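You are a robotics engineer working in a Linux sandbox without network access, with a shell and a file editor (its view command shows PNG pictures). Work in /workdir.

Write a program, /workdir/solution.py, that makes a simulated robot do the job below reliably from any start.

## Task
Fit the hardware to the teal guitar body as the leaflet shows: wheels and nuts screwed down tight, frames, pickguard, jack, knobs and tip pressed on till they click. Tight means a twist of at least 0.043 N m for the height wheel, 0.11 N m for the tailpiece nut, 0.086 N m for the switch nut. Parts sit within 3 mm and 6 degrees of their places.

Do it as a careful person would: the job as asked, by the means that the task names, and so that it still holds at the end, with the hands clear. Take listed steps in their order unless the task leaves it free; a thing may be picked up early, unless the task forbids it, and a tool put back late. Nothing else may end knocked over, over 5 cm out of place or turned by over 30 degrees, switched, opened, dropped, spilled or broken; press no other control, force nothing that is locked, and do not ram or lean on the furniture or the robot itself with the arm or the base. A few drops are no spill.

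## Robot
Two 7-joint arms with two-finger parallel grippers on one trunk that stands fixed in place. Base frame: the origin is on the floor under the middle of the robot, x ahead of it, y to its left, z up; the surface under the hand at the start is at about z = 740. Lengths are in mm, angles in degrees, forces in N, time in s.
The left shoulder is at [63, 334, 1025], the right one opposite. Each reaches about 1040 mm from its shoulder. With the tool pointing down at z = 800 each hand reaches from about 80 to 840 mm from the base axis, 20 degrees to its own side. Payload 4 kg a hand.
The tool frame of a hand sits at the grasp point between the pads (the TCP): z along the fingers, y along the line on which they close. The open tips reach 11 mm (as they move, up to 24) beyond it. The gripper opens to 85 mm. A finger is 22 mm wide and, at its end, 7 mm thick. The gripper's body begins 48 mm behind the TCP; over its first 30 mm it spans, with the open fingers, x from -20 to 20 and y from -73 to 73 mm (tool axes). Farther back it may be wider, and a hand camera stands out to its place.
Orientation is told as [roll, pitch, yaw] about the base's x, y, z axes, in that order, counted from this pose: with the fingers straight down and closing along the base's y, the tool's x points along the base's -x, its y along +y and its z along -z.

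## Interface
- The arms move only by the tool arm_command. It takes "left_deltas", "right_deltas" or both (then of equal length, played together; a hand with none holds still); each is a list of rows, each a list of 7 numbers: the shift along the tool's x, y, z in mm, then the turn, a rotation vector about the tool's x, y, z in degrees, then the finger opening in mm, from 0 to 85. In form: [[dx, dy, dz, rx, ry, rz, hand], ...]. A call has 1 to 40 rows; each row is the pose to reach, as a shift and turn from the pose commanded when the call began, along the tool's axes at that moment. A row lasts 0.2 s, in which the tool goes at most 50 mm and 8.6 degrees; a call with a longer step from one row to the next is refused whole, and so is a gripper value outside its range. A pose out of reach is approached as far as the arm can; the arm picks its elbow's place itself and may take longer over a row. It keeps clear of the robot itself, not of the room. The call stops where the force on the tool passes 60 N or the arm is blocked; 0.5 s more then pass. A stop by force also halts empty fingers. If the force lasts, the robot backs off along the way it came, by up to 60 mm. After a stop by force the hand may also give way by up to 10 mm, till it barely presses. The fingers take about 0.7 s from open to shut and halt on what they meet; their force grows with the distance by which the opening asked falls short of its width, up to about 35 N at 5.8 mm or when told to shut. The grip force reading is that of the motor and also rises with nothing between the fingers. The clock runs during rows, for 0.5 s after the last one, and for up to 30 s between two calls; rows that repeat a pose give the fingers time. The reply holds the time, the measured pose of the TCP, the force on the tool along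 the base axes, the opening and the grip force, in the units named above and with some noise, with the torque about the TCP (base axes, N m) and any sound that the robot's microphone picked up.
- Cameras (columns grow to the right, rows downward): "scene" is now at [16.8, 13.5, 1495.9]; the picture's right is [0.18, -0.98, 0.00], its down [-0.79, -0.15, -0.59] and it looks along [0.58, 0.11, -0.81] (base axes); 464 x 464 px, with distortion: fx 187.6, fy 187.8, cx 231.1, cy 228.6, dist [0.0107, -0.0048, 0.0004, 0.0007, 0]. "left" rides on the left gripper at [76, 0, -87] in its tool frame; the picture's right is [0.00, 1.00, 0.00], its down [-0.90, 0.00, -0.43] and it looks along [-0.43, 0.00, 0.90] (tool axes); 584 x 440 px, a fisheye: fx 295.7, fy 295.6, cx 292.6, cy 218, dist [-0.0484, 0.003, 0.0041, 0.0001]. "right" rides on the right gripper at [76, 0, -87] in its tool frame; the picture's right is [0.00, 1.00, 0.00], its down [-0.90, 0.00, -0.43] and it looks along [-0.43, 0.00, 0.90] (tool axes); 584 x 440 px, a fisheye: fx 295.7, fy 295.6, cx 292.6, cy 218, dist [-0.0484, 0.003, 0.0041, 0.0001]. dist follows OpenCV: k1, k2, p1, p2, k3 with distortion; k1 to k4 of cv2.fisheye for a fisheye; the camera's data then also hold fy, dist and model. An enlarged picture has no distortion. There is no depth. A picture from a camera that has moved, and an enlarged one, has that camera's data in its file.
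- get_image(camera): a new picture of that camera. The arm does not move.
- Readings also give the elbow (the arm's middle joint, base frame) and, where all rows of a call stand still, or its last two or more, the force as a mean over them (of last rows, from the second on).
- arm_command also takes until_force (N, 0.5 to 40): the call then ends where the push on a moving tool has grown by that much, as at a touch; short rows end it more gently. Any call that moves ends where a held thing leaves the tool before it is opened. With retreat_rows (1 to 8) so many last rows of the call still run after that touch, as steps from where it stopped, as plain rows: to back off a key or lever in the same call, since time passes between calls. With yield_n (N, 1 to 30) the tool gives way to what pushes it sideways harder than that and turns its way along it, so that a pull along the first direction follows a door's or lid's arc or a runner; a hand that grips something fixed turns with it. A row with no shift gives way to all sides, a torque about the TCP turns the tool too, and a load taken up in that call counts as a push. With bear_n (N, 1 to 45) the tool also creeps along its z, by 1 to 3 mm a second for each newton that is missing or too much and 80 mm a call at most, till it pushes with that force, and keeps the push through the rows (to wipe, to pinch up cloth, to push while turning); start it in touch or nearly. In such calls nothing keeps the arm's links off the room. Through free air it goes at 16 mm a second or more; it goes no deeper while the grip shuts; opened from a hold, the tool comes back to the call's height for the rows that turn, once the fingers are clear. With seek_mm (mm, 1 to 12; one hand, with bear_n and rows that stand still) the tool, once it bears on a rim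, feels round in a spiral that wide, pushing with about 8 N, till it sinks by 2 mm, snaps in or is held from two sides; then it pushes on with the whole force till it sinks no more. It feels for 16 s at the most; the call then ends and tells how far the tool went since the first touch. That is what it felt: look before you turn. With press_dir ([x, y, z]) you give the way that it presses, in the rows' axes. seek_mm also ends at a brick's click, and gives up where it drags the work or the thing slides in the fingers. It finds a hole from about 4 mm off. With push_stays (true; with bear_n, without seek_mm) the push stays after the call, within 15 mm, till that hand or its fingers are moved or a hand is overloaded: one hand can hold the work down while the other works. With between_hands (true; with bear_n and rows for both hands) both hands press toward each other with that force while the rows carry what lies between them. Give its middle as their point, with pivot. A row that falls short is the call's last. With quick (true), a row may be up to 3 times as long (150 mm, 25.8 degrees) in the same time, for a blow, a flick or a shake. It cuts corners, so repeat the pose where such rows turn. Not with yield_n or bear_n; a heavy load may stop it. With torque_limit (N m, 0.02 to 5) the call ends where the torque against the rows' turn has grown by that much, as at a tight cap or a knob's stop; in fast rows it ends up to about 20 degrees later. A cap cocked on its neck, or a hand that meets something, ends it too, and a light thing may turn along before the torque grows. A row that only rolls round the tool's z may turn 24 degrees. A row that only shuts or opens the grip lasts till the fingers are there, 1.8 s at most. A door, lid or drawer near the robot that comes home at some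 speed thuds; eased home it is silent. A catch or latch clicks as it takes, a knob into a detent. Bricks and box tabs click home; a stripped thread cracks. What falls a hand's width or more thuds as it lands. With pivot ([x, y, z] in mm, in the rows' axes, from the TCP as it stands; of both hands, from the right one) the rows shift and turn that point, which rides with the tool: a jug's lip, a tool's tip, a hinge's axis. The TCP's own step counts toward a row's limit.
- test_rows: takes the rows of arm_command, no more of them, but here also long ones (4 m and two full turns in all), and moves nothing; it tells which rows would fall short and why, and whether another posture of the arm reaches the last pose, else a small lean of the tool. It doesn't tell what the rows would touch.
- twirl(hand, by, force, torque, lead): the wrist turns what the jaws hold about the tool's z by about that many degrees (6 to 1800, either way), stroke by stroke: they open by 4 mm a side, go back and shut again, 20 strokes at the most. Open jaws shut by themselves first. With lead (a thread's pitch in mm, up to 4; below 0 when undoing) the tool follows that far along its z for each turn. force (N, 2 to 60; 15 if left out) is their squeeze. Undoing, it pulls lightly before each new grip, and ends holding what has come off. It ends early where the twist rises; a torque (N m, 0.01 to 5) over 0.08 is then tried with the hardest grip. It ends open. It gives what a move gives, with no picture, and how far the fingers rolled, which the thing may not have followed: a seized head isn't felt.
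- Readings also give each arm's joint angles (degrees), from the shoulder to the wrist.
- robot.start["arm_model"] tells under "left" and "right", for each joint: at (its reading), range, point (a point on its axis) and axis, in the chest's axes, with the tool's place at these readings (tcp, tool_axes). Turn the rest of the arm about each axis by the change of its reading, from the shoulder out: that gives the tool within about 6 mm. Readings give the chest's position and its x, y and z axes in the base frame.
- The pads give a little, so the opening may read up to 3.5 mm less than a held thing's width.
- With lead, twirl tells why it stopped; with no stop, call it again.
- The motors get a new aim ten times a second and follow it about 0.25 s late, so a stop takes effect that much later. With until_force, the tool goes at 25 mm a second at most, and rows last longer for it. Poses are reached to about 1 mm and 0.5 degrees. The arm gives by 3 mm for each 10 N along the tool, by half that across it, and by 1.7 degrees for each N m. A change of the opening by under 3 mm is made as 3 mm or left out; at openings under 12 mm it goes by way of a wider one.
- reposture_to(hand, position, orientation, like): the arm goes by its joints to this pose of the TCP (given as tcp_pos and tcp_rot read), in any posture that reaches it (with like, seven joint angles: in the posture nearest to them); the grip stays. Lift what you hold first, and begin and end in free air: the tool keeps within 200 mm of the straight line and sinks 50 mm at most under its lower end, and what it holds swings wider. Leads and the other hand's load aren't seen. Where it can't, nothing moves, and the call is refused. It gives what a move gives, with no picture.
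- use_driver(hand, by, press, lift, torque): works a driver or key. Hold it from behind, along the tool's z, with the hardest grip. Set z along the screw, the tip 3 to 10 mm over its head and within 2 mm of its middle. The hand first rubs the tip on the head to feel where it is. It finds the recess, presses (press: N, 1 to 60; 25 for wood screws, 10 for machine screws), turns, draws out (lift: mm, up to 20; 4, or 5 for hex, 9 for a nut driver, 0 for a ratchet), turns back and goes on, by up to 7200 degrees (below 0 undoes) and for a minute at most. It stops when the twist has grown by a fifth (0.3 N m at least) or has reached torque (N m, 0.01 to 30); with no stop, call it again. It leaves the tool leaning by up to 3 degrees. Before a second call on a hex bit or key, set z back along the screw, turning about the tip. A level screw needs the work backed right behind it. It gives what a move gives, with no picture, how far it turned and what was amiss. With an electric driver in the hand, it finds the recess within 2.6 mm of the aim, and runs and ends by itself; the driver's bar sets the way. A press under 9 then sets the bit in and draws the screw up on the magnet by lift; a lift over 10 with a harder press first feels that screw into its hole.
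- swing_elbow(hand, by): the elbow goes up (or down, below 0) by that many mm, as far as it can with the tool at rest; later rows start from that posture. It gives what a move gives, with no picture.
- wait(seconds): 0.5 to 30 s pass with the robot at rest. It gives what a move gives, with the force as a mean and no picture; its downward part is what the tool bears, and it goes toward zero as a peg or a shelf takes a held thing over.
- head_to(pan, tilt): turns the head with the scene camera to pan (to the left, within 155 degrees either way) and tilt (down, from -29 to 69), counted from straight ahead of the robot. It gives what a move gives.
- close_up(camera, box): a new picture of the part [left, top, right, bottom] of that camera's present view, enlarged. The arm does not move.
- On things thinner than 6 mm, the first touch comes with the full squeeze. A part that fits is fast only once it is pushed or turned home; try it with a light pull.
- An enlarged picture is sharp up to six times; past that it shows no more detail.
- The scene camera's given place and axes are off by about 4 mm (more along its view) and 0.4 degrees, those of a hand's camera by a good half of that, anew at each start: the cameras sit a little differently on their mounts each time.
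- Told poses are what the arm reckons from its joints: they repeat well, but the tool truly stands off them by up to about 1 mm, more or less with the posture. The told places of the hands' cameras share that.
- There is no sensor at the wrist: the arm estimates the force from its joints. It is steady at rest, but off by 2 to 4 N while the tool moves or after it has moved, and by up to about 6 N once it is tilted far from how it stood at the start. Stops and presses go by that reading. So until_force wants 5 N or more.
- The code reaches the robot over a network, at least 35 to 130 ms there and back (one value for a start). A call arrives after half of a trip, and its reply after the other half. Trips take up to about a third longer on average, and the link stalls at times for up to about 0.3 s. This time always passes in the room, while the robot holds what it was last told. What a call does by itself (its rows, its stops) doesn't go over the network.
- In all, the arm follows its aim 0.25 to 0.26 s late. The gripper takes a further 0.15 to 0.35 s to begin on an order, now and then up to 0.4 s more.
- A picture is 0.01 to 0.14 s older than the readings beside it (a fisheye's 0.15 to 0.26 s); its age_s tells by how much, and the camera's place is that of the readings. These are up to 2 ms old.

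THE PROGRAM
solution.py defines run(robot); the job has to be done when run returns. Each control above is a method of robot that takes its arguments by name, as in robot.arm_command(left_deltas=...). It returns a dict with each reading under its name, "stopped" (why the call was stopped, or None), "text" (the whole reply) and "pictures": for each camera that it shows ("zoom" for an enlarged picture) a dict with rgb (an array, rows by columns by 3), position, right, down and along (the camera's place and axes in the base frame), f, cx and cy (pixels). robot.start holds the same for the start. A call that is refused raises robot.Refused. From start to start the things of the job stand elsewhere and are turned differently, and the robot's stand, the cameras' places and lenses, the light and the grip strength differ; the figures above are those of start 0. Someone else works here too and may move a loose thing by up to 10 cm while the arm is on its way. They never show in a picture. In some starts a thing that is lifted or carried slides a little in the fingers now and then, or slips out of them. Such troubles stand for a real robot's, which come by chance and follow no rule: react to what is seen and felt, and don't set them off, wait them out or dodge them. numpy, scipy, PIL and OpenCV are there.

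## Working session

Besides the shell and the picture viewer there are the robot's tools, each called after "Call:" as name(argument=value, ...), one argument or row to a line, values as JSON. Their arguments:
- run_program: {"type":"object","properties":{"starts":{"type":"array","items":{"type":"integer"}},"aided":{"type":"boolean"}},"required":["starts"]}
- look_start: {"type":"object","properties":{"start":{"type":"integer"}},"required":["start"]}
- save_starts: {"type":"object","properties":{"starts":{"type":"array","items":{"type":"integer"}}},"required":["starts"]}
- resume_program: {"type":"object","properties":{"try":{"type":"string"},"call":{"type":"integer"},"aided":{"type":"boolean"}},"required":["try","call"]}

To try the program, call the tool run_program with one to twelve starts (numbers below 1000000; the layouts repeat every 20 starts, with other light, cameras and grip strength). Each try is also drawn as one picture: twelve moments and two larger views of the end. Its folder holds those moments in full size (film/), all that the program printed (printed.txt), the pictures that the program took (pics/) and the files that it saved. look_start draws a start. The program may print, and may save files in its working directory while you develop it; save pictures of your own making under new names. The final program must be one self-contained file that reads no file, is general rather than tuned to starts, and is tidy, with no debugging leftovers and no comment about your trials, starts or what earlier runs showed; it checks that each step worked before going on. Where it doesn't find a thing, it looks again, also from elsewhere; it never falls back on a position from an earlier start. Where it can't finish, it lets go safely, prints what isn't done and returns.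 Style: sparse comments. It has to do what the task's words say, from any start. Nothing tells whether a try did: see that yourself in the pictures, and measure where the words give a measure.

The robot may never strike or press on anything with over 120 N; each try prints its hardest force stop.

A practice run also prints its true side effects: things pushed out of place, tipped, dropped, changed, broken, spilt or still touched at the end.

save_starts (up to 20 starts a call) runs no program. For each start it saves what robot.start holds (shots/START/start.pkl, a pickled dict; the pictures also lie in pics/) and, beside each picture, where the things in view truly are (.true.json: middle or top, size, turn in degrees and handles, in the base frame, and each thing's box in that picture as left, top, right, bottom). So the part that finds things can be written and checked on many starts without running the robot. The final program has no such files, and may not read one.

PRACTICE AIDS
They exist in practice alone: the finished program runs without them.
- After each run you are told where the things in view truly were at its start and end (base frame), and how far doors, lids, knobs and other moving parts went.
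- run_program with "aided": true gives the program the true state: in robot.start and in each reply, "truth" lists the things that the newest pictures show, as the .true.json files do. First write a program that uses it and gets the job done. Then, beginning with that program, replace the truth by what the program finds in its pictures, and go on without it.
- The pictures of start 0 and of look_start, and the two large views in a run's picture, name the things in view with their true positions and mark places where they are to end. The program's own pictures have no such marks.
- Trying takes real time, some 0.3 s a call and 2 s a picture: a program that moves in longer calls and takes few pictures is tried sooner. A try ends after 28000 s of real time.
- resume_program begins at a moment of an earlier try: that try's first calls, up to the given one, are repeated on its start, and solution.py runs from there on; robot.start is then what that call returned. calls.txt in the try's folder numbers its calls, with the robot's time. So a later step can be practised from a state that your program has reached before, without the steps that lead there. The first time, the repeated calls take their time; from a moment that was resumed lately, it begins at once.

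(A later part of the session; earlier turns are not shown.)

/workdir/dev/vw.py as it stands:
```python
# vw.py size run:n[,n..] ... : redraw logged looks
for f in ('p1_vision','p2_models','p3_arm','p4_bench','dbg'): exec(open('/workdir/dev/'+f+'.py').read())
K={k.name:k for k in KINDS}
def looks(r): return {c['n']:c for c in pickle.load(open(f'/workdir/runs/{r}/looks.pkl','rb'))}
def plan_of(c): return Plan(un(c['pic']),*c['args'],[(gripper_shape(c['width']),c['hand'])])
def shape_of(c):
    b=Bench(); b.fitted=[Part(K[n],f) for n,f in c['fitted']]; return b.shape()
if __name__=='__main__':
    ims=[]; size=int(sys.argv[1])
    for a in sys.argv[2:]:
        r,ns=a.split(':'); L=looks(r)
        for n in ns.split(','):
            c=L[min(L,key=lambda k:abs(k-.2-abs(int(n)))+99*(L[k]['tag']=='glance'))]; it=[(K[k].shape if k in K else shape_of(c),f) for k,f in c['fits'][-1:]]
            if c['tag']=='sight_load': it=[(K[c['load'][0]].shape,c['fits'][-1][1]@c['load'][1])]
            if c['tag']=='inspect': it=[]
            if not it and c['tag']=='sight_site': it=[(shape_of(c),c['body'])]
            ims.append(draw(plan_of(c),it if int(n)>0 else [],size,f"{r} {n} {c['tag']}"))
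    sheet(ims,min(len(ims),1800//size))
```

```bash
cd /workdir/dev; cat p2_models.py
```

```text
# ---------------------------------------------------------------- the kit
# A part's frame sits at the middle of its foot, x along its length. The body's frame sits on its
# top face between the bridge posts, y toward the tail. A hand's frame has z up and the camera behind.

TABLE = 740.0
BODY_HEIGHT = 47.0
OUTLINE = np.array([
    (-114, 169), (-134, 153), (-143, 139), (-151, 117), (-154, 91), (-154, 53), (-150, 22), (-125, -57),
    (-124, -89), (-127, -155), (-125, -174), (-120, -188), (-112, -198), (-105, -200), (-69, -190),
    (-49, -190), (-42, -196), (-37, -208), (-30, -215), (28, -216), (43, -207), (63, -207), (102, -227),
    (114, -226), (126, -211), (131, -188), (127, -137), (116, -81), (116, -54), (122, -27), (148, 43),
    (152, 74), (148, 113), (137, 139), (126, 153), (106, 168), (75, 181), (52, 185), (20, 187),
    (-54, 185), (-89, 179)], float)
GUARD_OUTLINE = np.array([(59.7, 11.7), (48.4, 25.1), (20.1, 28.1), (-36.2, 21.6), (-57.4, 10.4), (-64.2, -7),
                          (-60, -26.8), (61.7, -26.8)])
POSTS = [(-37, 0), (37, 0)]
STUDS = [(-41, 50), (41, 50)]
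SHAFTS = [(-103, 9.5 + 44 * k) for k in range(4)]
CAVITIES = [(0, -50), (0, -136)]
GUARD_PINS = [(-78, -67), (-78, -142)]
JACK_HOLE = (75, 128)
SWITCH = (88, -147)
HOLLOWS = [*(oblong(69, 37, 0, at) for at in CAVITIES), oblong(56, 50, 0, (0, -193)), circle(7, JACK_HOLE)]
MAT = oblong(350, 468, 0, (0, -16))
LEAFLET_BASE = oblong(193, 420, 0, (96.5, 0))
LEAFLET_SLOPE = pose([0, 0, 8], axes=turn([0, -60, 0]))
GAPE = 12.0  # how much wider than a part the fingers open
APPROACH = 75.0  # a hand stops this far short of a part to look at it
STEEPEST = 57  # the most that a hand leans
SURE = 0.52  # the trust in a find from which on the search for it ends
DETOUR = 16.0  # the cost of having to set a part down and take it anew


def body_shape():
    shape = Shape().rim(circle(7.15, JACK_HOLE), 0)
    for spots, radius, foot, bevel, crown in (
            (POSTS, 6, 0, 1.35, (5.5, 2)), (POSTS, 2, 2, 23.5, (1, 25)),
            (STUDS, 8, 0, 2.35, (7.5, 3)), (STUDS, 4, 3, 17.5, (3, 19)),
            (GUARD_PINS, 6, 0, 5.5, (5.6, 6)), (GUARD_PINS, 2, 6, 10, (1, 11)),
            ([SWITCH], 6, 0, 8.8, (5.1, 10)), ([SWITCH], 2, 10, 23, (1, 24)), (SHAFTS, 3, 0, 13, (2, 14))):
        for at in spots:
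            shape.lathe([(radius, foot), (radius, bevel), crown], [crown], at)
    for at in CAVITIES:
        shape.rim(oblong(69.1, 37.1, 0, at), 0)
    for side in (-28, 28):
        shape.line([side, -170, 0], [side, -208, 0], 14)
    return shape.line([-25, -168, 0], [25, -168, 0], 18)


def leaflet_shape():
    sheet = Shape().rim(oblong(297, 420, 0, (148.5, 0)), 0)
    for x in (93.5, 180, 266):
        sheet.line([x, -195, 0], [x, 195, 0], 30)
    for y in (-99, 0, 99):
        sheet.line([10, y, 0], [262, y, 0], 24)
    return Shape().join(sheet, LEAFLET_SLOPE)


def tailpiece_shape():
    shape = Shape().slab(oblong(103.6, 19.8, 9.9), 0, 4.8).block(oblong(58, 17.5, 2), 4.8, 14.5)
    for x, z in itertools.product((-41, 41), (0, 4.9)):
        shape.rim(circle(4.4, (x, 0)), z)
    return shape.rim(oblong(58.6, 17.6, 2), 14)


def bridge_shape():
    shape = Shape().slab(oblong(88, 14.6, 7.3), 0, 9.7)
    for x, z in itertools.product((-37, 37), (0, 9.9)):
        shape.rim(circle(2.5, (x, 0)), z)
    for k in range(6):
        saddle = oblong(8.2, 2.4, 0, ((k - 2.5) * 10.3, 0))
        shape.block(saddle, 9.7, 13.5).rim(saddle, 13.5)
    return shape


def pickup_shape():
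    shape = Shape().slab(oblong(65.6, 35.4, 3), 0, 1.5)
    for y in (-9, 9):
        coil = oblong(68, 17.6, 8.8, (0, y))
        shape.block(coil, 1.5, 25).rim(coil, 24.9).contour([(coil, 1.5), (coil, 24.9)])
        for k in range(6):
            shape.rim(circle(2.2, ((k - 2.5) * 10.2, y)), 25.3)
    return shape


def frame_shape():
    shape = Shape()
    for z in (0.1, 7.6):
        shape.rim(oblong(89, 46.1, 2.8), z).rim(oblong(69.6, 37.3), z)
    for side in (-1, 1):
        shape.block(oblong(85, 4.2, 0, (0, side * 20.8)), 0, 7.6).block(oblong(9.6, 42, 0, (side * 39.6, 0)), 0, 7.6)
    return shape


def holed(outline, thickness, radius, holes):
    shape = Shape().slab(outline, 0, thickness)
    for x in holes:
        shape.rim(circle(radius, (x, 0)), thickness)
    return shape


def washer(radius, bore, foot, top, bevel):
    crown = (radius - bevel, top)
    return [(radius, foot + bevel / 2), (radius, top - bevel), crown], [crown, (bore, top)]


def cap(radius, bore, shoulder, crown, rims):
    profile = [(radius - 0.5, 0), (radius, 0.5), (radius, shoulder), crown]
    return Shape().lathe(profile, [(bore, 0), *rims])


def jack_shape():
    shape = Shape().lathe([(6.8, 0), (6.8, 11)], [(6.8, 0)])
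    shape.lathe([(12.3, 11), (12.3, 12.4), (11.7, 13)], [(12.3, 11), (11.7, 13)])
    return shape.lathe(*washer(8, 3.7, 13, 21.9, 0.6)).rim(circle(3.1), 21.9)


def tip_depth(opening):
    return 24.1 - 57 * (1 - np.sqrt(1 - ((opening - 12) / 114) ** 2))


def gripper_shape(opening):
    shape, tip = Shape(), -tip_depth(opening)
    for side in (-1, 1):
        pad, seam, back = (side * (opening / 2 + out) for out in (0, 1.55, 6.6))
        shape.line([-11, seam, tip + 3.3], [-11, back - side, tip + 3.3], 16)
        shape.line([-11, seam, tip + 37.2], [-11, back - side, tip + 37.2], 8)
        shape.line([-11, back, tip + 5], [-11, back, tip + 35], 16)
        shape.line([-11, seam, tip + 5], [-11, seam, tip + 35], 16)
        shape.line([10.9, pad, tip + 5], [10.9, pad, tip + 25], 12)
        shape.line([-7, pad, tip], [7, pad, tip], 10)
        shape.block(oblong(22, 7, 0, (0, pad + side * 3.5)), tip, tip + 38)
        shape.block(oblong(16, 15, 0, (0, pad + side * 7.5)), tip + 6, tip + 38)
        shape.block(oblong(40, 30, 0, (0, pad + side * 15)), tip + 36, 50)
    return shape.block(oblong(36, 140), 52, 80)


def hand_boxes(shut, wide):
    """The room that a hand needs as it shuts: spans along x and |y|, and the lowest z."""
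    tip, inner, outer = -tip_depth(shut), shut / 2, wide / 2
    return [(-11, 11, inner, outer + 7, tip), (-8, 8, inner, outer + 15, tip + 6), (-20, 20, 0, outer + 32, tip + 36),
            (-20, 20, 0, 73, 40), (-48, 48, 0, 48, 70), (-105, 0, 0, 28, 60)]


def clearance(frame, boxes, points):
    x, y, z = carry(inverse(frame), points).T
    return min(np.max([x0 - x, x - x1, y0 - abs(y), abs(y) - y1, z0 - z], 0).min(initial=99)
               for x0, x1, y0, y1, z0 in boxes)


def lowest(frame, boxes):
    return carry(frame, [(x, y, z0) for x0, x1, _, y1, z0 in boxes for x in (x0, x1) for y in (-y1, y1)])[:, 2].min()


def pinches(holds, grip, ledge, roll_cost):
    """Yields (cost, hand frame, width) for grips from above; a round thing, taken from any side, needs no roll."""
    spins, rolls = ((0, 180), range(-9, 10, 3)) if roll_cost else (range(0, 360, 15), [0])
    for (along, yaw, width, cost), spin, pitch, roll in itertools.product(holds, spins, range(-39, 40, 3), rolls):
        droop = np.sin(np.radians([abs(pitch), abs(roll)])) @ [11, width / 2 + 7]
        tips = pose([along, 0, max(grip, ledge + droop)], yaw + spin)
        hand = tips @ pose(axes=turn([roll, 0, 0]) @ turn([0, pitch, 0])) @ pose(UP * tip_depth(width))
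        yield cost + abs(pitch) + abs(roll) * roll_cost, hand, width


def nips(width):
    """Grips with the pads' corners, for a thin round thing on the ground that level fingertips would climb."""
    for spin, pitch, side in itertools.product(range(0, 360, 15), (10, 16, 24, 33), (-1, 1)):
        tips = pose(-2 * UP, spin) @ pose(axes=turn([0, side * pitch, 0]))
        yield (pitch - 10) / 2, tips @ pose([-8 * side, 0, tip_depth(width)]), width


def crosswise(width, near, far):
    """Holds across a long part: at its middle and, at a cost, toward either end."""
    return [(along, 0, width, cost) for along, cost in ((0, 0), (near, 10), (-near, 10), (far, 20), (-far, 20))]


class Kind:
    def __init__(self, name, shape, width, height, grip, period=0, holds=(), ledge=1.0, stand=0.0, tilts=(),
                 thumbs=0, boss=0, tint=None, match=0.57):
        self.name, self.shape, self.width, self.height = name, shape, width, height
        self.grip = grip  # height of the fingertips over its foot
        self.period = period  # the turn after which it looks the same, 0 if round
        self.holds = holds or [(0, 0, width, 0)]  # place along it, turn of the hand, width, cost
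        self.ledge = ledge  # the fingertips' corners stay this far over the ground
        self.stand = stand  # height of the stand that it comes on
        self.tilts = (0, *tilts)  # turns about its x at which it comes to rest
        self.thumbs, self.boss = thumbs, boss  # the opening of the fingers that press it, and what rises between them
        self.tint = tint or (lambda light, red, yellow: True)
        self.match = match  # the least score of its edges in a close look
        self.skin = shape.skin()
        self.radius = max(norm(self.skin[:, :2]).max(), height / 2)
        self.grain = max(0.1, (self.radius + 12) / 260)
        self.hull = hull_of(self.skin)
        self.outline = shape.only(lambda point: not period or depth_in(self.hull, point) < 2)
        self.large = self.radius > 15  # large enough to show its height and slant in one picture
        self.slender = np.ptp(self.skin[:, 0]) > 85 - GAPE  # too long to be held by its ends
        self.rests = [pose(z * UP) for z in dict.fromkeys((stand, 0))] + list(map(self.rest, tilts))

    def rest(self, tilt):
        """Its frame when it lies on the ground at a tilt, its middle over the origin."""
        frame = pose(axes=turn([tilt, 0, 0])) @ pose(-UP * self.height / 2)
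        return raised(frame, -carry(frame, self.skin)[:, 2].min())

    def turns(self, spot, rest, gap):
        """Its frames at a rest on a spot, turned all round in steps that move its rim by gap."""
        period = 360 if abs(rest[2, 2]) < 0.9 else self.period or 1
        angles = wrap(np.arange(0, period, np.degrees(gap / self.radius)), period)
        return [frame @ rest for frame in swung(spot, angles)]

    @functools.cache
    def grasps(self, stand):
        """Ways to hold it when it stands upright, as (cost, hand frame, width), the cheapest first."""
        if self.height < 3 and not (stand or self.period):
            return cheapest_first(nips(self.width))
        return cheapest_first(pinches(self.holds, self.grip, self.ledge - stand, self.period and (3 if stand else 25)))

    @functools.cache
    def rescues(self, tilt):
        """Ways to hold it when it lies toppled; by the cheap ones it can be set down at a lesser tilt."""
        rest, goal = self.rest(tilt), min(other for other in self.tilts if other >= tilt - 90)
        width, length, height = np.ptp(carry(rest, self.skin), axis=0)
        holds = crosswise(length, 10, 20) if self.slender else [(0, 0, length, DETOUR + 3), (0, 90, width, DETOUR)]
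        found = [(cost, inverse(rest) @ hand, span)
                 for cost, hand, span in pinches(holds, 0.35 * height if self.slender else 2, 1, 3)]
        if self.slender:
            return cheapest_first(found)
        waist = self.skin[self.skin[:, 0] > width / 2 - 1]
        waist, boxes = np.insert(spread(hull_of(waist[:, 1:]), 1.5), 0, 0, 1), hand_boxes(width, width + GAPE)
        shifts = np.insert(grid(range(-12, 13), np.arange(-12, 16, 0.5)), 1, 0, 1)
        for spin, pitch in itertools.product((-90, 90), np.arange(tilt - goal - STEEPEST, STEEPEST + 1, 3)):
            tips = pose(UP * self.height / 2, axes=turn([pitch - tilt, 0, 0]) @ turn([0, 0, spin]))
            hand = tips @ pose(UP * tip_depth(width))
            x, _, z = (carry(inverse(tips), waist) - shifts[:, None]).T
            cover = np.minimum(11 - abs(x), z).clip(0, 3).mean(0) / 3
            for frame, least in ((rest @ hand, 0.8), (self.rest(goal) @ hand, -1)):
                cover *= min(lowest(frame, boxes) - least, lowest(frame, boxes[2:]) - 5) + shifts @ frame[2, :3] > 0
            best = np.argmax(cover - norm(shifts) / 100)
            if cover[best] > 0.15:
                cost = max(pitch, tilt - goal - pitch) / 30 + 5 * (1 - cover[best])
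                found += [(cost, pose(yaw=yaw) @ hand @ pose(shifts[best]), width)
                          for yaw in (range(0, 360, self.period or 30) if tilt == 180 else [0])]
        return cheapest_first(found)


class Site:
    """Where a part goes. Its foot passes the height entry, slides on to caught and ends at seat."""

    def __init__(self, kind, at, entry, caught, seat, yaw=0, clicks=False, pitch=0.0, twist=0.0, squeeze=0.0):
        self.kind, self.at, self.yaw = kind, at, yaw
        self.entry, self.caught, self.seat = entry, caught, seat
        self.clicks, self.pitch, self.twist, self.squeeze = clicks, pitch, twist, squeeze

    def frame(self, height):
        return pose([*self.at, height], self.yaw)


BODY_SKIN = np.vstack([at_height(spread(OUTLINE, 8), 0), body_shape().skin()])
LEAFLET_SKIN = np.array([(x, y, min(10 + 1.74 * x, 268)) for x, y in spread(LEAFLET_BASE, 12)])
LEAFLET_BULK = Shape().solid(np.vstack([LEAFLET_SKIN, at_height(LEAFLET_BASE, 0)]) * 1.07 - [7, 0, 0])


def chrome(light, red, yellow):
    return yellow < 0.55


def gold(light, red, yellow):
    return yellow > 0.55


def amber(light, red, yellow):
    return red > 0.52 and yellow > 0.6


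TAILPIECE = Kind("tailpiece", tailpiece_shape(), 20, 16, 1.5, period=180, tilts=(90, 180), match=0.53,
                 holds=crosswise(20, 16, 40))
BRIDGE = Kind("bridge", bridge_shape(), 15, 14, 2, period=180, tilts=(90, 146), holds=crosswise(15, 20, 35))
PICKUP = Kind("pickup", pickup_shape(), 36, 25.5, 15, period=180, tilts=(90, 180),
              holds=[*crosswise(36, 10, 20), (0, 90, 68, 6)])
FRAME = Kind("pickup frame", frame_shape(), 46, 8, 2, period=180, tilts=(90,), thumbs=39,
             holds=[*crosswise(46, 25, 38), (-39.7, 90, 10, 6), (39.7, 90, 10, 6)])
PLATE = Kind("control plate", holed(oblong(166.4, 32.3, 16.15), 2.2, 3.3, (-66, -22, 22, 66)), 32, 2, -2, period=180,
             ledge=-0.5, stand=12, holds=crosswise(32, 44, 66))
GUARD = Kind("pickguard", holed(GUARD_OUTLINE, 2.8, 2.3, (-37.5, 37.5)), 54, 3, -3, period=360,
             ledge=-0.5, stand=12, thumbs=12,
             holds=[(17, 0, 55, 0), (-20, 0, 51, 10), (32, 0, 55, 10), (-38, 0, 49, 20), (48, 0, 53, 20)])
RING = Kind("switch ring", holed(circle(16.85), 2, 6.45, [0]), 33, 2, -2, ledge=-0.5, stand=12)
WHEEL = Kind("height wheel", Shape().lathe(*washer(8.75, 2.3, 0, 7.9, 0.35)), 17, 8, 1.5, tilts=(90,))
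NUT = Kind("tailpiece nut", cap(8.85, 4.3, 10.6, (7.1, 13.2), [(7.1, 13.2)] * 2), 18, 14, 3, tilts=(90, 180),
           tint=chrome, match=0.5)
KNOB = Kind("knob", cap(9.4, 3.3, 15.8, (7.1, 18.3), [(8.9, 0)]), 19, 19, 4, tilts=(90, 180), tint=gold)
SWITCH_NUT = Kind("switch nut", Shape().lathe(*washer(9.75, 6.2, 0, 7.9, 0.35)), 19, 8, 1.5, tilts=(90,),
                  tint=chrome, match=0.54)
TIP = Kind("switch tip", cap(5.5, 2.3, 14.5, (4.05, 17.3), [(5, 0), (4.05, 17.3)]), 11, 18, 5, tilts=(90, 180),
           tint=amber)
JACK = Kind("jack", jack_shape(), 16, 22, 15, ledge=13.3, tilts=(63.5, 116, 180), thumbs=18, boss=9,
            tint=chrome, match=0.5)

STEPS = [
    Site(TAILPIECE, (0, 50), 19, 3, 3),
    *(Site(WHEEL, at, 25, 4.2, 2, pitch=0.7, twist=0.043, squeeze=4) for at in POSTS),
    Site(BRIDGE, (0, 0), 25, 10, 10),
    *(Site(NUT, at, 19, 16.5, 8.5, pitch=1.25, twist=0.11, squeeze=8) for at in STUDS),
    Site(PICKUP, CAVITIES[0], 0, -12, -12),
    Site(PICKUP, CAVITIES[1], 0, -12, -12),
    Site(GUARD, np.mean(GUARD_PINS, 0), 11, 7.5, 6, yaw=90, clicks=True),
    *(Site(FRAME, at, 13.5, 1.6, 0, clicks=True) for at in CAVITIES),
    Site(JACK, JACK_HOLE, 0, -5, -11, clicks=True),
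    Site(PLATE, np.mean(SHAFTS, 0), 15, 3, 0, yaw=90),
    *(Site(KNOB, at, 15, 4.2, 3, clicks=True) for at in SHAFTS),
    Site(RING, SWITCH, 24, 3, 0),
    Site(SWITCH_NUT, SWITCH, 24, 7.8, 2, pitch=1.0, twist=0.086, squeeze=8),
    Site(TIP, SWITCH, 24, 19.6, 15.5, clicks=True),
]
KINDS = list(dict.fromkeys(site.kind for site in STEPS))
```

```bash
cd /workdir/dev; cat p3_arm.py; cat rec.py; cat ed.py
```

```text
# ---------------------------------------------------------------- the arms

class Setback(Exception):
    """A step did not go as planned."""


def between(start, goal, step=40.0, angle=7.0):
    shift, spin = goal[:3, 3] - start[:3, 3], turn_of(inverse(start) @ goal)
    count = int(max(norm(shift) / step, norm(spin) / angle)) + 1
    return [pose(start[:3, 3] + shift * k / count, axes=start[:3, :3] @ turn(spin * k / count))
            for k in range(1, count + 1)]


def around(points, place, radius):
    return points[norm(points[:, :2] - place[:2]) < radius]


class Arm:
    UPPER_ARM, FOREARM, WRIST = 421.0, 314.0, 310.0
    HOME_JOINTS = [-60, 18, 0, 88, 0, 74, -90]

    def __init__(self, robot, side, heard):
        self.robot, self.side, self.sign = robot, side, 1 if side == "left" else -1
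        joints = robot.start["arm_model"][side]["point"]
        self.shoulder = np.add(robot.start["chest position"], [*joints[0][:2], joints[1][2]])
        self.home = pose(self.shoulder + [200, self.sign * 350, 0], self.sign * -30)
        self.opening, self.heard, self.settled = 85.0, heard, True
        self.load, self.span = None, 0.0  # the held part, placed in the hand's frame, and its width
        self.lost = None
        self.note(robot.start)
        self.track()
        self.lens = robot.start["pictures"][side]
        self.mount = inverse(self.frame) @ told_camera(self.lens)

    def note(self, reply):
        read = {key[len(self.side) + 1:]: value for key, value in reply.items() if key.startswith(self.side + "_")}
        self.frame = pose(read["tcp_pos"], axes=Rotation.from_euler("xyz", read["tcp_rot"], degrees=True).as_matrix())
        self.width, self.joints = read["gripper_width"], read["joint angles"]
        self.force, self.moment = np.array(read["wrist_force"]), np.array(read["moment"])
        for line in reply["text"].splitlines():
            if line.startswith("heard"):
                self.heard += re.findall("snap|click|pop|crack|thud", line)
        return reply

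    def track(self, goal=None):
        """Estimates the commanded pose, from which rows count and about which the hand scatters."""
        if goal is not None and goal is self.aim:
            return
        miss = None if goal is None else inverse(goal) @ self.frame
        if miss is None or norm(miss[:3, 3]) > 3 or norm(turn_of(miss)) > 1.2:
            self.aim, self.doubt = self.frame, np.ones(2)
        else:
            self.doubt += [self.doubt[1] * (norm(goal[:3, 3] - self.aim[:3, 3]) / 115) ** 2 + 0.02, 0.02]
            self.doubt /= self.doubt + 1
            self.aim = goal @ pose(self.doubt[0] * miss[:3, 3], axes=turn(self.doubt[1] * turn_of(miss)))

    def send(self, frames, opening=None, touching=False, **options):
        openings = np.broadcast_to(self.opening if opening is None else np.clip(opening, 0, 85), len(frames))
        steps = [inverse(self.aim) @ frame for frame in frames]
        rows = np.array([[*FLIP @ step[:3, 3], *FLIP @ turn_of(step), gap] for step, gap in zip(steps, openings)])
        reply = self.note(self.robot.arm_command(**{self.side + "_deltas": rows.tolist()}, **options))
        self.opening, self.settled = openings[-1], False
        if touching or norm(self.force) > 6:
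            self.aim = frames[-1]
        self.track(None if reply["stopped"] else frames[-1])
        if self.load and (self.width < 3 or "left the tool" in str(reply["stopped"])):
            self.lost, self.load = Part(self.load.kind, self.frame @ self.load.frame), None
            raise Setback(f"the {self.lost.kind.name} slipped from the fingers")
        return reply["stopped"]

    def follow(self, frames, opening=None):
        while frames:
            turned = np.cumsum(list(map(angle_between, [self.aim] + frames, frames)))
            count = min(37, np.searchsorted(turned, 160))
            stopped = self.send(between(self.aim, frames[0], 48, 8.4)[:-1] + frames[:count], opening)
            if stopped or norm(self.frame[:3, 3] - frames[count - 1][:3, 3]) > 12:
                raise Setback(f"the {self.side} arm fell short: {stopped or 'out of reach'}")
            frames = frames[count:]

    def move(self, goal, opening=None, step=40.0):
        self.follow(between(self.aim, goal, step) + [goal], opening)

    def feel(self, goal, force, step):
        """Moves toward the goal till it touches something; tells whether it did."""
        frames = between(self.aim, goal, step)
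        return any(self.send(frames[n:n + 40], until_force=force) for n in range(0, len(frames), 40))

    def fingers(self, opening):
        self.send([self.aim] * 2, opening)

    def settle(self):
        if not self.settled:
            self.note(self.robot.wait(seconds=0.5))
            self.settled = True

    def tangled(self):
        return self.joints[1] < -8 or self.joints[5] < 10 or max(abs(self.joints[2]), abs(self.joints[4])) > 110

    def untangle(self):
        self.note(self.robot.reposture_to(hand=self.side, position=self.home[:3, 3].tolist(),
                                          orientation=[0, 0, float(yaw_of(self.home))], like=self.HOME_JOINTS))
        self.track()

    def twist(self, place):
        """The torque about the upright through a place; its error holds still only while the arm does."""
        return (self.moment + np.cross(self.frame[:3, 3] - place, self.force) / 1000)[2]

    def boxes(self, opening):
        boxes = hand_boxes(0, max(opening, self.width))
        if self.load:
            skin = self.load.skin()
            boxes.append((skin[:, 0].min(), skin[:, 0].max(), 0, abs(skin[:, 1]).max(), skin[:, 2].min()))
        return boxes

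    def polar(self, frame):
        """Bearing and distance from the shoulder, height, the wrist's roll (0 to 360) and the lean."""
        out = frame[:2, 3] - self.shoulder[:2]
        bearing = bearing_of(out)
        return np.array([bearing, norm(out), frame[2, 3], (yaw_of(frame) - bearing) % 360, *lean_of(frame)])

    def outward(self, place):
        return unit(np.asarray(place[:2]) - self.shoulder[:2])

    def strain(self, frame):
        return abs(self.polar(frame)[3] - 180)

    def effort(self, frame):
        return (self.strain(frame) / 100) ** 3 + abs(self.polar(frame)[3] - self.polar(self.aim)[3]) / 120

    def stretch(self, frame):
        return norm(carry(frame, [0, 0, self.WRIST]) - self.shoulder)

    def reaches(self, frame):
        """Whether the arm gets there with its elbow up and its wrist well within its ranges."""
        wrist = carry(frame, [0, 0, self.WRIST]) - self.shoulder
        stretch, bearing = norm(wrist), bearing_of(wrist)
        if not 265 < stretch < 722 or self.sign * bearing < -60 or self.strain(frame) > 150:
            return False
        slope = np.arcsin(wrist[2] / stretch) - np.arccos(
            (stretch ** 2 + self.FOREARM ** 2 - self.UPPER_ARM ** 2) / (2 * stretch * self.FOREARM))
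        forearm, above = (np.r_[np.cos(angle) * heading(bearing), np.sin(angle)] @ frame[:3, :3]
                          for angle in (slope, slope + np.pi / 2))
        bend, roll = np.degrees([np.arccos(-forearm[2]), np.arctan2(forearm[1], -forearm[0])])
        wound = abs(roll) > 160 or abs(roll + 180 - self.polar(frame)[3]) > 180
        return 22 < bend < 113 and above[2] > -0.15 * norm(forearm[:2]) and not wound

    def works_at(self, frame):
        return all(map(self.reaches, (frame, raised(frame, APPROACH), frame @ pose(APPROACH * UP))))

    def route(self, start, goal, step):
        """An arc round the shoulder, on which the wrist does not roll through its stop."""
        first, last = self.polar(start), self.polar(goal)
        by_joint = 180 - self.sign * self.joints[6]
        if self.strain(start) > 150:
            first[3] = by_joint + wrap(first[3] - by_joint)
        change = last - first
        length = norm([np.radians(change[0]) * max(first[1], last[1]), change[1], change[2]])
        count = int(max(length / step, np.hypot(change[0] + change[3], norm(change[4:])) / 7.8)) + 1
        return [pose([*(self.shoulder[:2] + distance * heading(bearing)), z], axes=attitude(bearing + roll, lean))
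                for bearing, distance, z, roll, *lean in np.linspace(first, last, count + 1)[1:]]

    def picture(self, points=None):
        self.settle()
        if points is None:
            return self.robot.get_image(camera=self.side)["pictures"][self.side]
        return enlarge(self.robot, self.side, self.lens, self.frame @ self.mount, points)

    def look(self, middle, half, grain, zoom=True, blockers=()):
        picture = self.picture(patch(middle, half) if zoom else None)
        return Plan(picture, self.frame @ self.mount, middle, half, grain,
                    [(gripper_shape(self.width), self.frame), *blockers])

    def calibrate(self):
        """Finds how the camera sits on the hand from where it sees the open fingers."""
        fingers, sights = gripper_shape(85.3), []
        for y in (-52, 52):
            middle = np.array([10.0, y, -10])
            picture = self.picture(carry(self.frame, patch(middle, (30, 26))))
            sights.append((Plan(picture, self.mount, middle, 36, 0.12), fingers))
        guesses = [plan.scan(fingers, [pose(z * UP)], 12, 0.5)[0][1] for plan, _ in sights for z in range(-14, 15, 2)]
        fits = [fit(sights, guess, [5, 5, 5, 0.15, 0.15, 0.15], (2.5, 1.5, 1, 0.6, 0.4, 0.3, 0.3), prior=pose())
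                for guess in guesses]
        support, found = best_of((support.mean(), found) for found, support in fits)
        if support > 0.7:
            self.mount = inverse(found) @ self.mount
        return support > 0.7


import pickle, time, os
np.set_printoptions(suppress=True,linewidth=200,precision=2)
LOG=open('log.txt','w',buffering=1)
def log(*a): print(*a,file=LOG)
TRUTH={}; NEW=[]
class Spy:
    def __init__(s,robot): s._r=robot; s.start=robot.start; s.Refused=robot.Refused; s.n=0; s._see(robot.start)
    def _see(s,r):
        if r.get('truth'):
            NEW[:]=r['truth']
            for t in r['truth']:
                if 'centre' in t: TRUTH[t['name'],tuple(t['centre'])]=(s.n,t)
    def __getattr__(s,name):
        def call(**kw):
            s.n+=1
            r=getattr(s._r,name)(**kw); s._see(r)
            k=kw.get('hand') or ('left' if 'left_deltas' in kw else 'right' if 'right_deltas' in kw else getattr(s,'__dict__').get('k','left')); s.k=k
            if k+'_tcp_pos' in r:
                extra=[l.split('; the commanded')[0].replace('the force on the tool changed by as much as was asked','TOUCH') for l in r['text'].split('\n') if not l.startswith(('t:','left_','right_','chest','head')) and 'joints allow' not in l]
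                opts={a:(f'{len(b)}r w{b[-1][6]:.0f}' if a.endswith('deltas') else b) for a,b in kw.items() if a!='hand'}
                log(f"  #{s.n} {r['t']} {k[0]}",name if name!='arm_command' else '',*[f'{b}' if a.endswith('deltas') else f'{a}={b}' for a,b in opts.items()],'>',*r[k+'_tcp_pos'],'|',*r[k+'_tcp_rot'],'F',*r[k+'_wrist_force'],'Mz',r[k+'_moment'][2],'w',r[k+'_gripper_width'],r[k+'_grip_force'],'q7',r[k+'_joint angles'][6],'ez',round(r[k+'_elbow'][2]),*extra)
            return r
        return call
def pack(p):
    return {**p,'rgb':cv2.imencode('.png',p['rgb'])[1]}
def sub(fn,*pairs):
    s=open('/workdir/dev/'+fn).read()
    for a,b in zip(pairs[::2],pairs[1::2]):
        assert s.count(a)==1,(s.count(a),a)
        s=s.replace(a,b)
    open('/workdir/dev/'+fn,'w').write(s)
def cut(fn,a,b,new):
    s=open('/workdir/dev/'+fn).read(); i=s.index(a); j=s.index(b,i+1) if b else len(s)
    open('/workdir/dev/'+fn,'w').write(s[:i]+new+s[j:])
```

```bash
cd /workdir/dev; grep -n "^def \|^class \|    def " p1_vision.py | tr '\n' ';' | cut -c1-3000; echo; sed -n '/^class Plan/,/def scan/p' p1_vision.py
```

```text
17:def turn(vector):;21:def turn_of(matrix):;25:def pose(place=(0, 0, 0), yaw=0.0, axes=None):;32:def inverse(frame):;36:def carry(frame, points):;40:def raised(frame, by):;44:def swung(frame, angles):;48:def yaw_of(frame):;52:def tilt_of(frame):;56:def attitude(yaw, lean=(0, 0)):;61:def lean_of(frame):;66:def angle_between(a, b):;70:def wrap(angle, period=360.0):;74:def norm(vectors):;78:def unit(vectors):;82:def heading(angle):;86:def bearing_of(vector):;90:def at_height(points, z):;95:def circle(radius, at=(0, 0)):;99:def oblong(length, width, radius=0.0, at=(0, 0)):;106:def depth_in(outline, point):;110:def hull_of(points):;114:def grid(xs, ys):;118:def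 border(outline, gap):;123:def spread(outline, gap):;129:def cheapest_first(options):;133:def best_of(results):;137:def traced(loop, flat):;148:class Shape:;151:    def __init__(self):;155:    def add(self, points, tangents):;160:    def line(self, a, b, count):;163:    def rim(self, outline, z):;166:    def solid(self, corners):;171:    def block(self, outline, bottom, top):;174:    def slab(self, outline, bottom, top):;177:    def contour(self, layers):;181:    def lathe(self, profile, rims=(), at=(0, 0)):;188:    def join(self, other, frame):;195:    def only(self, wanted):;200:    def hides(self, points, eye):;213:    def edges(self, eye):;224:    def corners(self):;227:    def skin(self):;234:def project(picture, camera, points):;246:def told_camera(picture):;250:def patch(middle, half):;254:def enlarge(robot, name, lens, camera, points):;263:class Plan:;266:    def __init__(self, picture, camera, middle, half, grain, blockers=()):;284:    def spot(self, cells, z=None):;288:    def cell(self, points):;292:    def sample(self, image, cells):;295:    def tones(self, points):;298:    def shows(self, points):;307:    def edges(self, shape, frame):;312:    def normals(self, frame, points, tangents):;316:    def edge_maps(self, stride, pad):;328:    def scan(self, shape, frames, reach, step):;353:    def nearest_edges(self, cells, normals, span):;370:def fit(sights, frame, slack, spans=(1.5, 1.0, 0.6, 0.4, 0.3), about=(0, 0, 0), prior=None):;

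class Plan:
    """A picture redrawn on a level plane: rows run along x, columns along y."""

    def __init__(self, picture, camera, middle, half, grain, blockers=()):
        self.eye, self.z, self.grain, self.blockers = camera[:3, 3], middle[2], float(grain), list(blockers)
        self.origin = np.subtract(middle[:2], half)
        rows, columns = (np.broadcast_to(half, 2) * 2 / grain).astype(int)
        rgb = picture["rgb"]
        shrink = norm(np.diff(project(picture, camera, [middle, np.add(middle, [0, grain, 0])]), axis=0))[0]
        if shrink > 1.3:
            rgb = cv2.GaussianBlur(rgb, (0, 0), min(0.4 * shrink, 5))
        cells = np.moveaxis(np.mgrid[:rows, :columns], 0, -1)
        source = project(picture, camera, self.spot(cells)).clip(-9, 9999).astype(np.float32)
        self.rgb = cv2.remap(rgb, source, None, cv2.INTER_LINEAR, borderMode=cv2.BORDER_REPLICATE)
        self.valid = ((source > 2) & (source < np.array(rgb.shape[1::-1]) - 3)).all(-1)
        level = np.log(self.rgb.astype(np.float32) + 14)
        mix = np.float32([[0.33, 0.34, 0.33], [1.2, -1.2, 0], [0, 1.0, -1.0]])
        self.tone = cv2.GaussianBlur(cv2.transform(level, mix), (0, 0), 0.9)
        self.slopes = [cv2.Sobel(self.tone, -1, *order, scale=0.125) for order in ((0, 1), (1, 0))]
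        self.maps = {}

    def spot(self, cells, z=None):
        points = at_height(self.origin + np.asarray(cells) * self.grain, self.z)
        return points if z is None else self.eye + (points - self.eye) * (z - self.eye[2]) / (self.z - self.eye[2])

    def cell(self, points):
        rays = points - self.eye
        return (self.eye[:2] + rays[..., :2] * (self.z - self.eye[2]) / rays[..., 2:] - self.origin) / self.grain

    def sample(self, image, cells):
        return cv2.remap(image, np.float32(cells[..., ::-1]), None, cv2.INTER_LINEAR)

    def tones(self, points):
        return self.sample(self.tone, self.cell(points)[None])[0]

    def shows(self, points):
        cells = self.cell(points).round().astype(int)
        seen = ((cells >= 2) & (cells < np.array(self.valid.shape) - 2)).all(1)
        seen[seen] = self.valid[tuple(cells[seen].T)]
        for shape, frame in self.blockers:
            back = inverse(frame)
            seen &= ~shape.hides(carry(back, points), carry(back, self.eye))
        return seen

    def edges(self, shape, frame):
        points, tangents = shape.edges(carry(inverse(frame), self.eye))
        seen = self.shows(carry(frame, points))
        return points[seen], tangents[seen]

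    def normals(self, frame, points, tangents):
        cells = self.cell(carry(frame, points))
        return cells, unit(self.cell(carry(frame, points + 0.1 * tangents)) - cells) @ [[0, -1], [1, 0]]

    def edge_maps(self, stride, pad):
        if (stride, pad) not in self.maps:
            a, b = self.slopes
            aa, ab, bb = (cv2.blur((p * q).sum(-1), (3, 3)) for p, q in ((a, a), (a, b), (b, b)))
            across = [np.sqrt(abs(c * c * aa + 2 * c * s * ab + s * s * bb))
                      for c, s in np.float32(heading(np.arange(8) * 22.5))]
            floor = 1.5 * np.median(across[0][self.valid]) if self.valid.any() else 0
            kernel = np.ones((stride | 1, stride | 1), np.uint8)
            sharp = [np.maximum(across[k] - 0.7 * across[k - 4] - floor, 0) * self.valid for k in range(8)]
            self.maps[stride, pad] = np.array([np.pad(cv2.dilate(e / (e + 0.025), kernel), pad) for e in sharp])
        return self.maps[stride, pad]

    def scan(self, shape, frames, reach, step):
```

```bash
cd /workdir/dev; cat x7.py; cat th.py; for r in 034 047; do python3 th.py $r | cut -c1-170 | head -70; done
```

```text
def MAIN(job):
    job.survey(); b=job.bench; site=STEPS[17]
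    arm,part=job.choose(site); job.pick(arm,part,site)
    RNG=np.random.default_rng(int(job.robot.start['pictures']['scene']['rgb'].sum()))
    bounds,spots=b.bounds()
    spot=max(spots,key=lambda s:min(bounds.query(s)[0],80)-abs(norm(s-arm.shoulder[:2])-520)/10-100*(b.floor(s)>741))
    job.lay(arm,b.settings(arm,arm.load,arm.span,swung(pose([*spot,b.floor(spot)]),range(0,360,15)),drop=12)[0]); part=b.loose[-1]
    V=[(p,off,d,'full') for p in (10,20,35) for d in (0,2) for off in (8,10,12)]
    V=[V[i] for i in RNG.permutation(len(V))]
    for pitch,off,depth,mode in V:
        roll=0; dy=RNG.uniform(-20,20)
        def hd():
            o=arm.outward(part.middle()); yaw=np.degrees(np.arctan2(o[1],o[0]))+180+dy
            c=[pose(part.frame[:3,3],yaw)@pose(axes=turn([roll,0,0])@turn([0,s*pitch,0]))@pose([-s*off*bool(pitch),0,tip_depth(33)]) for s in (1,-1)]
            return min(c,key=lambda h:-100*arm.works_at(h)+(h[:2,2]@o))
        job.travel(arm,hd()@pose(APPROACH*UP),45)
        plan=arm.look(part.middle(),70,.25); sc,fr=plan.scan(RING.shape,[part.frame],40,.5)[0]
        if sc<.5: print('lost'); return
        mv=norm(fr[:3,3]-part.frame[:3,3]); part.frame=fit([(plan,RING.shape)],fr,[3,3,0,0,0,0])[0]; hand=hd()
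        arm.move(raised(hand,10),step=25); arm.send(between(arm.aim,raised(hand,-depth),3))
        z0,f0=arm.frame[2,3]-hand[2,3],arm.force[2]
        if 'bear' in mode: arm.send([arm.aim]*14,[45]*7+[0]*7,bear_n=int(mode[4:]))
        else: arm.send([raised(hand,-depth) if depth<3 else arm.aim]*2,{'full':0,'g30':29.5}[mode])
        z1,f1,w1=arm.frame[2,3]-hand[2,3],arm.force[2],arm.width
        arm.send(between(arm.aim,raised(arm.aim,8+max(0,f1)*.7),5)); w2=arm.width; arm.track()
        if w2>25: arm.fingers(0)
        w3=arm.width
        if w3>25: arm.send(between(arm.aim,raised(hand,1),5))
        arm.fingers(45)
        print(f"mv{mv:.0f} p{pitch} o{off} d{depth} z{z0:.1f}>{z1:.1f} F{f0:.0f}>{f1:.0f} w{w1:.0f},{w2:.0f},{w3:.0f}")
        arm.send(between(arm.aim,raised(hand,40),20))
# th.py RUN: grips of thin parts off their stands
import re,glob,sys
for d in sorted(glob.glob(f'/workdir/runs/{sys.argv[1]}*')):
    L=open(d+'/log.txt').read().split('\n'); out=[]
    for i,l in enumerate(L):
        if 'EXAM' in l: ex=l
        if re.search(r' 2r w0 >',l) and 'until_force=9' in L[i-1] and re.search('-> (switch ring|pickguard|control plate)',ex):
            z=float(re.findall(r'[-\d.]+',ex.split('->')[1])[2])
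            if abs(z-752)<.5: continue
            g=lambda l:[float(x) for x in re.findall(r'[-\d.]+',l.split('>')[1])[:12]]
            a,b=g(L[i-1]),g(l)
            out.append(f"{ex.split('-> ')[1].split('[')[0][-4:]}{z:.0f} dz{a[2]-z:.1f}>{b[2]-z:.1f} F{a[8]:.0f}>{b[8]:.0f} t{max(abs(b[3]),abs(b[4])):.0f} w{b[10]:.0f}")
    print(d[-3:],' | '.join(out[:7]))
141 uard747 dz19.7>27.8 F3>2 t15 w0 | uard740 dz19.1>20.0 F0>2 t0 w56 | late787 dz23.3>23.6 F2>1 t0 w32
142 uard771 dz23.0>23.2 F1>1 t30 w56 | uard798 dz15.2>22.6 F0>10 t17 w17 | uard798 dz17.7>25.0 F-0>14 t19 w19 | uard799 dz16.8>27.4 F1>21 t13 w28 | uard797 dz16.7>22.9 F1
143 ring794 dz21.2>22.8 F3>5 t16 w0 | ring792 dz21.4>28.2 F4>14 t20 w10
144 uard799 dz17.8>18.0 F0>-0 t0 w50 | ring740 dz22.4>25.7 F-1>4 t0 w0 | ring740 dz27.2>25.6 F5>5 t0 w0 | ring740 dz22.4>25.6 F1>5 t0 w0 | ring740 dz22.4>25.5 F-2>2 t0 w0
145 uard766 dz22.6>22.9 F0>0 t24 w56 | ring787 dz22.4>25.6 F1>4 t0 w0 | ring787 dz21.9>25.6 F-1>4 t0 w0 | ring787 dz22.4>25.6 F0>4 t0 w0 | ring787 dz22.2>25.6 F-2>3 t0 w0
146 late746 dz20.6>20.9 F3>1 t4 w32 | ring740 dz22.7>26.8 F1>5 t0 w0 | ring740 dz22.9>26.7 F1>6 t0 w0 | ring740 dz22.7>24.2 F2>2 t0 w33
147 late748 dz22.4>15.9 F7>-1 t26 w0 | late740 dz22.8>25.3 F0>4 t0 w0 | late740 dz22.4>22.8 F1>0 t0 w32 | ring740 dz24.1>25.9 F4>5 t0 w0 | ring740 dz22.0>25.7 F1>6 t0 w0 
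148 late748 dz20.8>21.6 F2>1 t3 w32 | ring740 dz24.4>25.5 F3>5 t0 w0 | ring740 dz22.0>25.6 F-1>4 t0 w0 | ring740 dz24.9>25.9 F4>4 t3 w0 | ring740 dz24.5>25.6 F3>5 t0 w0 |
149 uard762 dz16.9>17.4 F2>2 t1 w0 | uard759 dz16.9>20.3 F2>1 t1 w0 | uard760 dz16.5>19.1 F1>5 t2 w0 | late787 dz22.7>23.7 F1>2 t0 w32 | ring751 dz20.7>21.0 F2>2 t10 w0
150 uard772 dz8.5>8.8 F1>1 t22 w52 | late740 dz22.4>24.0 F1>2 t0 w32
164 uard798 dz17.7>25.3 F4>3 t16 w0 | uard796 dz17.3>17.5 F1>1 t11 w52 | ring743 dz23.1>24.8 F2>6 t10 w34
165 uard798 dz16.1>17.6 F3>3 t15 w56 | ring743 dz20.9>20.7 F2>2 t1 w33
166 uard787 dz20.1>20.6 F1>1 t0 w52 | late742 dz22.8>25.9 F4>6 t5 w0 | late742 dz22.2>24.8 F2>5 t6 w0 | late742 dz22.4>25.1 F3>7 t6 w0 | late742 dz22.6>25.4 F3>5 t7 w0 | 
167 uard794 dz19.7>20.0 F-1>-1 t12 w56 | ring740 dz23.3>27.4 F1>1 t10 w0 | ring740 dz23.4>26.9 F1>1 t10 w0 | ring740 dz25.0>25.9 F3>6 t7 w0 | ring741 dz23.2>26.4 F1>5 t11
168 uard767 dz21.7>21.7 F-0>-0 t24 w56 | late795 dz21.9>20.1 F1>-2 t18 w0 | late789 dz22.7>25.6 F-2>1 t2 w0 | late791 dz23.9>25.9 F-2>-1 t8 w0 | late789 dz23.2>25.0 F-2>4
169 uard748 dz19.8>21.2 F5>2 t17 w0 | uard745 dz24.7>27.3 F0>3 t19 w0 | uard744 dz20.0>25.3 F-1>2 t3 w0 | uard742 dz21.0>21.4 F0>1 t5 w56 | late783 dz6.5>7.2 F0>-0 t17 w3
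170 uard794 dz17.0>17.9 F-0>2 t2 w56 | late740 dz23.0>23.0 F-2>-2 t0 w32
171 uard749 dz18.8>22.5 F2>-1 t20 w0 | uard748 dz17.9>29.4 F1>15 t13 w24 | uard744 dz24.5>24.8 F4>5 t3 w0 | uard742 dz25.0>26.4 F7>9 t2 w0 | uard744 dz19.2>25.0 F-2>5 t2 
```

```bash
cd /workdir/dev; cat vs.py; cat base.py | head -20; grep -h "EXAM.*-> pickup\[.*/90/" ../runs/047*/log.txt ../runs/034*/log.txt | wc -l; python3 fl.py 047 | cut -c1-200
```

```text
# vs.py size run:n[:tag] ... : first look with that tag (default scout) at or after call n
exec(open('vw.py').read().split("if __name")[0])
ims=[]; size=int(sys.argv[1])
for a in sys.argv[2:]:
    r,n,tag=(a+':scout').split(':')[:3]; L=looks(r); k=min(k for k in L if k>=int(n) and L[k]['tag']==tag)
    ims.append(draw(plan_of(L[k]),[],size,f"{r[9:]} {k} {L[k]['args'][1].round()}"))
sheet(ims,min(len(ims),1800//size))
import numpy as np, cv2, json, pickle, time
from scipy.spatial.transform import Rotation as Rot
from PIL import Image

DOWN = np.diag([-1.0, 1.0, -1.0])

def rotz(a):
    return Rot.from_euler('z', a, degrees=True).as_matrix()

def attitude(yaw=0.0, pitch=0.0, roll=0.0):
    return Rot.from_euler('xyz', [roll, pitch, yaw], degrees=True).as_matrix() @ DOWN

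class View:
    def __init__(s, p):
        s.rgb = p.get('rgb')
        s.pos = np.array(p['position'], float)
        R = np.array([p['right'], p['down'], p['along']], float).T
        u, _, vt = np.linalg.svd(R); s.R = u @ vt
        s.f = np.array([p['f'], p.get('fy', p['f'])]); s.c = np.array([p['cx'], p['cy']])
        s.model = p.get('model'); s.dist = np.array(p.get('dist', [0]*5), float)
179
164 jack DROP#550 ?#566 ?#582 ?#586 SW ?#616 SW SW ?#682
165 switch nut DROP#1072 ?#1090 ?#1095 ?#1103 SW ?#1111 ?#1114 ?#1118
166 pickup DROP#328 lay ?#356 ?#361 ?#366 ?#382 ?#398 SW lay ?#477 SW ?#534
166 pickup SW ?#577 SW ?#628 SW ?#695 SW ?#754 SW ?#812 SW ?#841 SW ?#893 SW lay ?#975
166 pickup frame DROP#1079 SW ?#1133 SW ?#1186 SW ?#1242 SW ?#1296 SW ?#1346 SW ?#1396 SW nohand#1436
166 control plate DROP#1557 met#1575 met#1584 shut#1594 shut#1615 SW shut#1677 SW shut#1744 shut#1767
166 knob DROP#1932 ?#1947 ?#1952 ?#1955 ?#1958 SW ?#2026 SW ?#2093 SW ?#2161
167 switch ring DROP#928 shut#949 shut#971 shut#993 met#1014 shut#1024 shut#1047 SW shut#1102
168 pickup frame DROP#480 SLIP#501 lay lay lay lay lay lay lay lay lay lay lay lay lay lay lay lay lay lay lay lay lay lay lay lay lay lay lay lay lay lay lay lay lay lay lay lay !! complete Setback('
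168 control plate DROP#1170 met#1188 shut#1196 shut#1215 shut#1234 SW shut#1279 shut#1299 shut#1320
169 tailpiece nut DROP#318 noslide#393 lay noslide#460 lay noslide#527 lay noslide#594 lay noslide#661 lay noslide#728 lay noslide#795 lay
170 jack DROP#643 SW ?#705 ?#710 ?#715 SW SW ?#802 SW ?#864 ?#867
171 pickguard DROP#425 shut#443 shut#465 SW shut#496 SW shut#554 SW shut#609 SW SW lost#680
171 knob SW SW SW ?#1716 SW ?#1785 SW SW SW SW lost#1994
171 switch nut DROP#2170 ?#2187 ?#2192 ?#2199 ?#2215 ?#2220 ?#2225 met#2244
{'tailpiece': (6, 0), 'bridge': (8, 0), 'tailpiece nut': (11, 1), 'pickup': (10, 2), 'pickguard': (7, 1), 'pickup frame': (10, 2), 'control plate': (6, 2), 'switch ring': (6, 1), 'switch nut': (4, 2),
```

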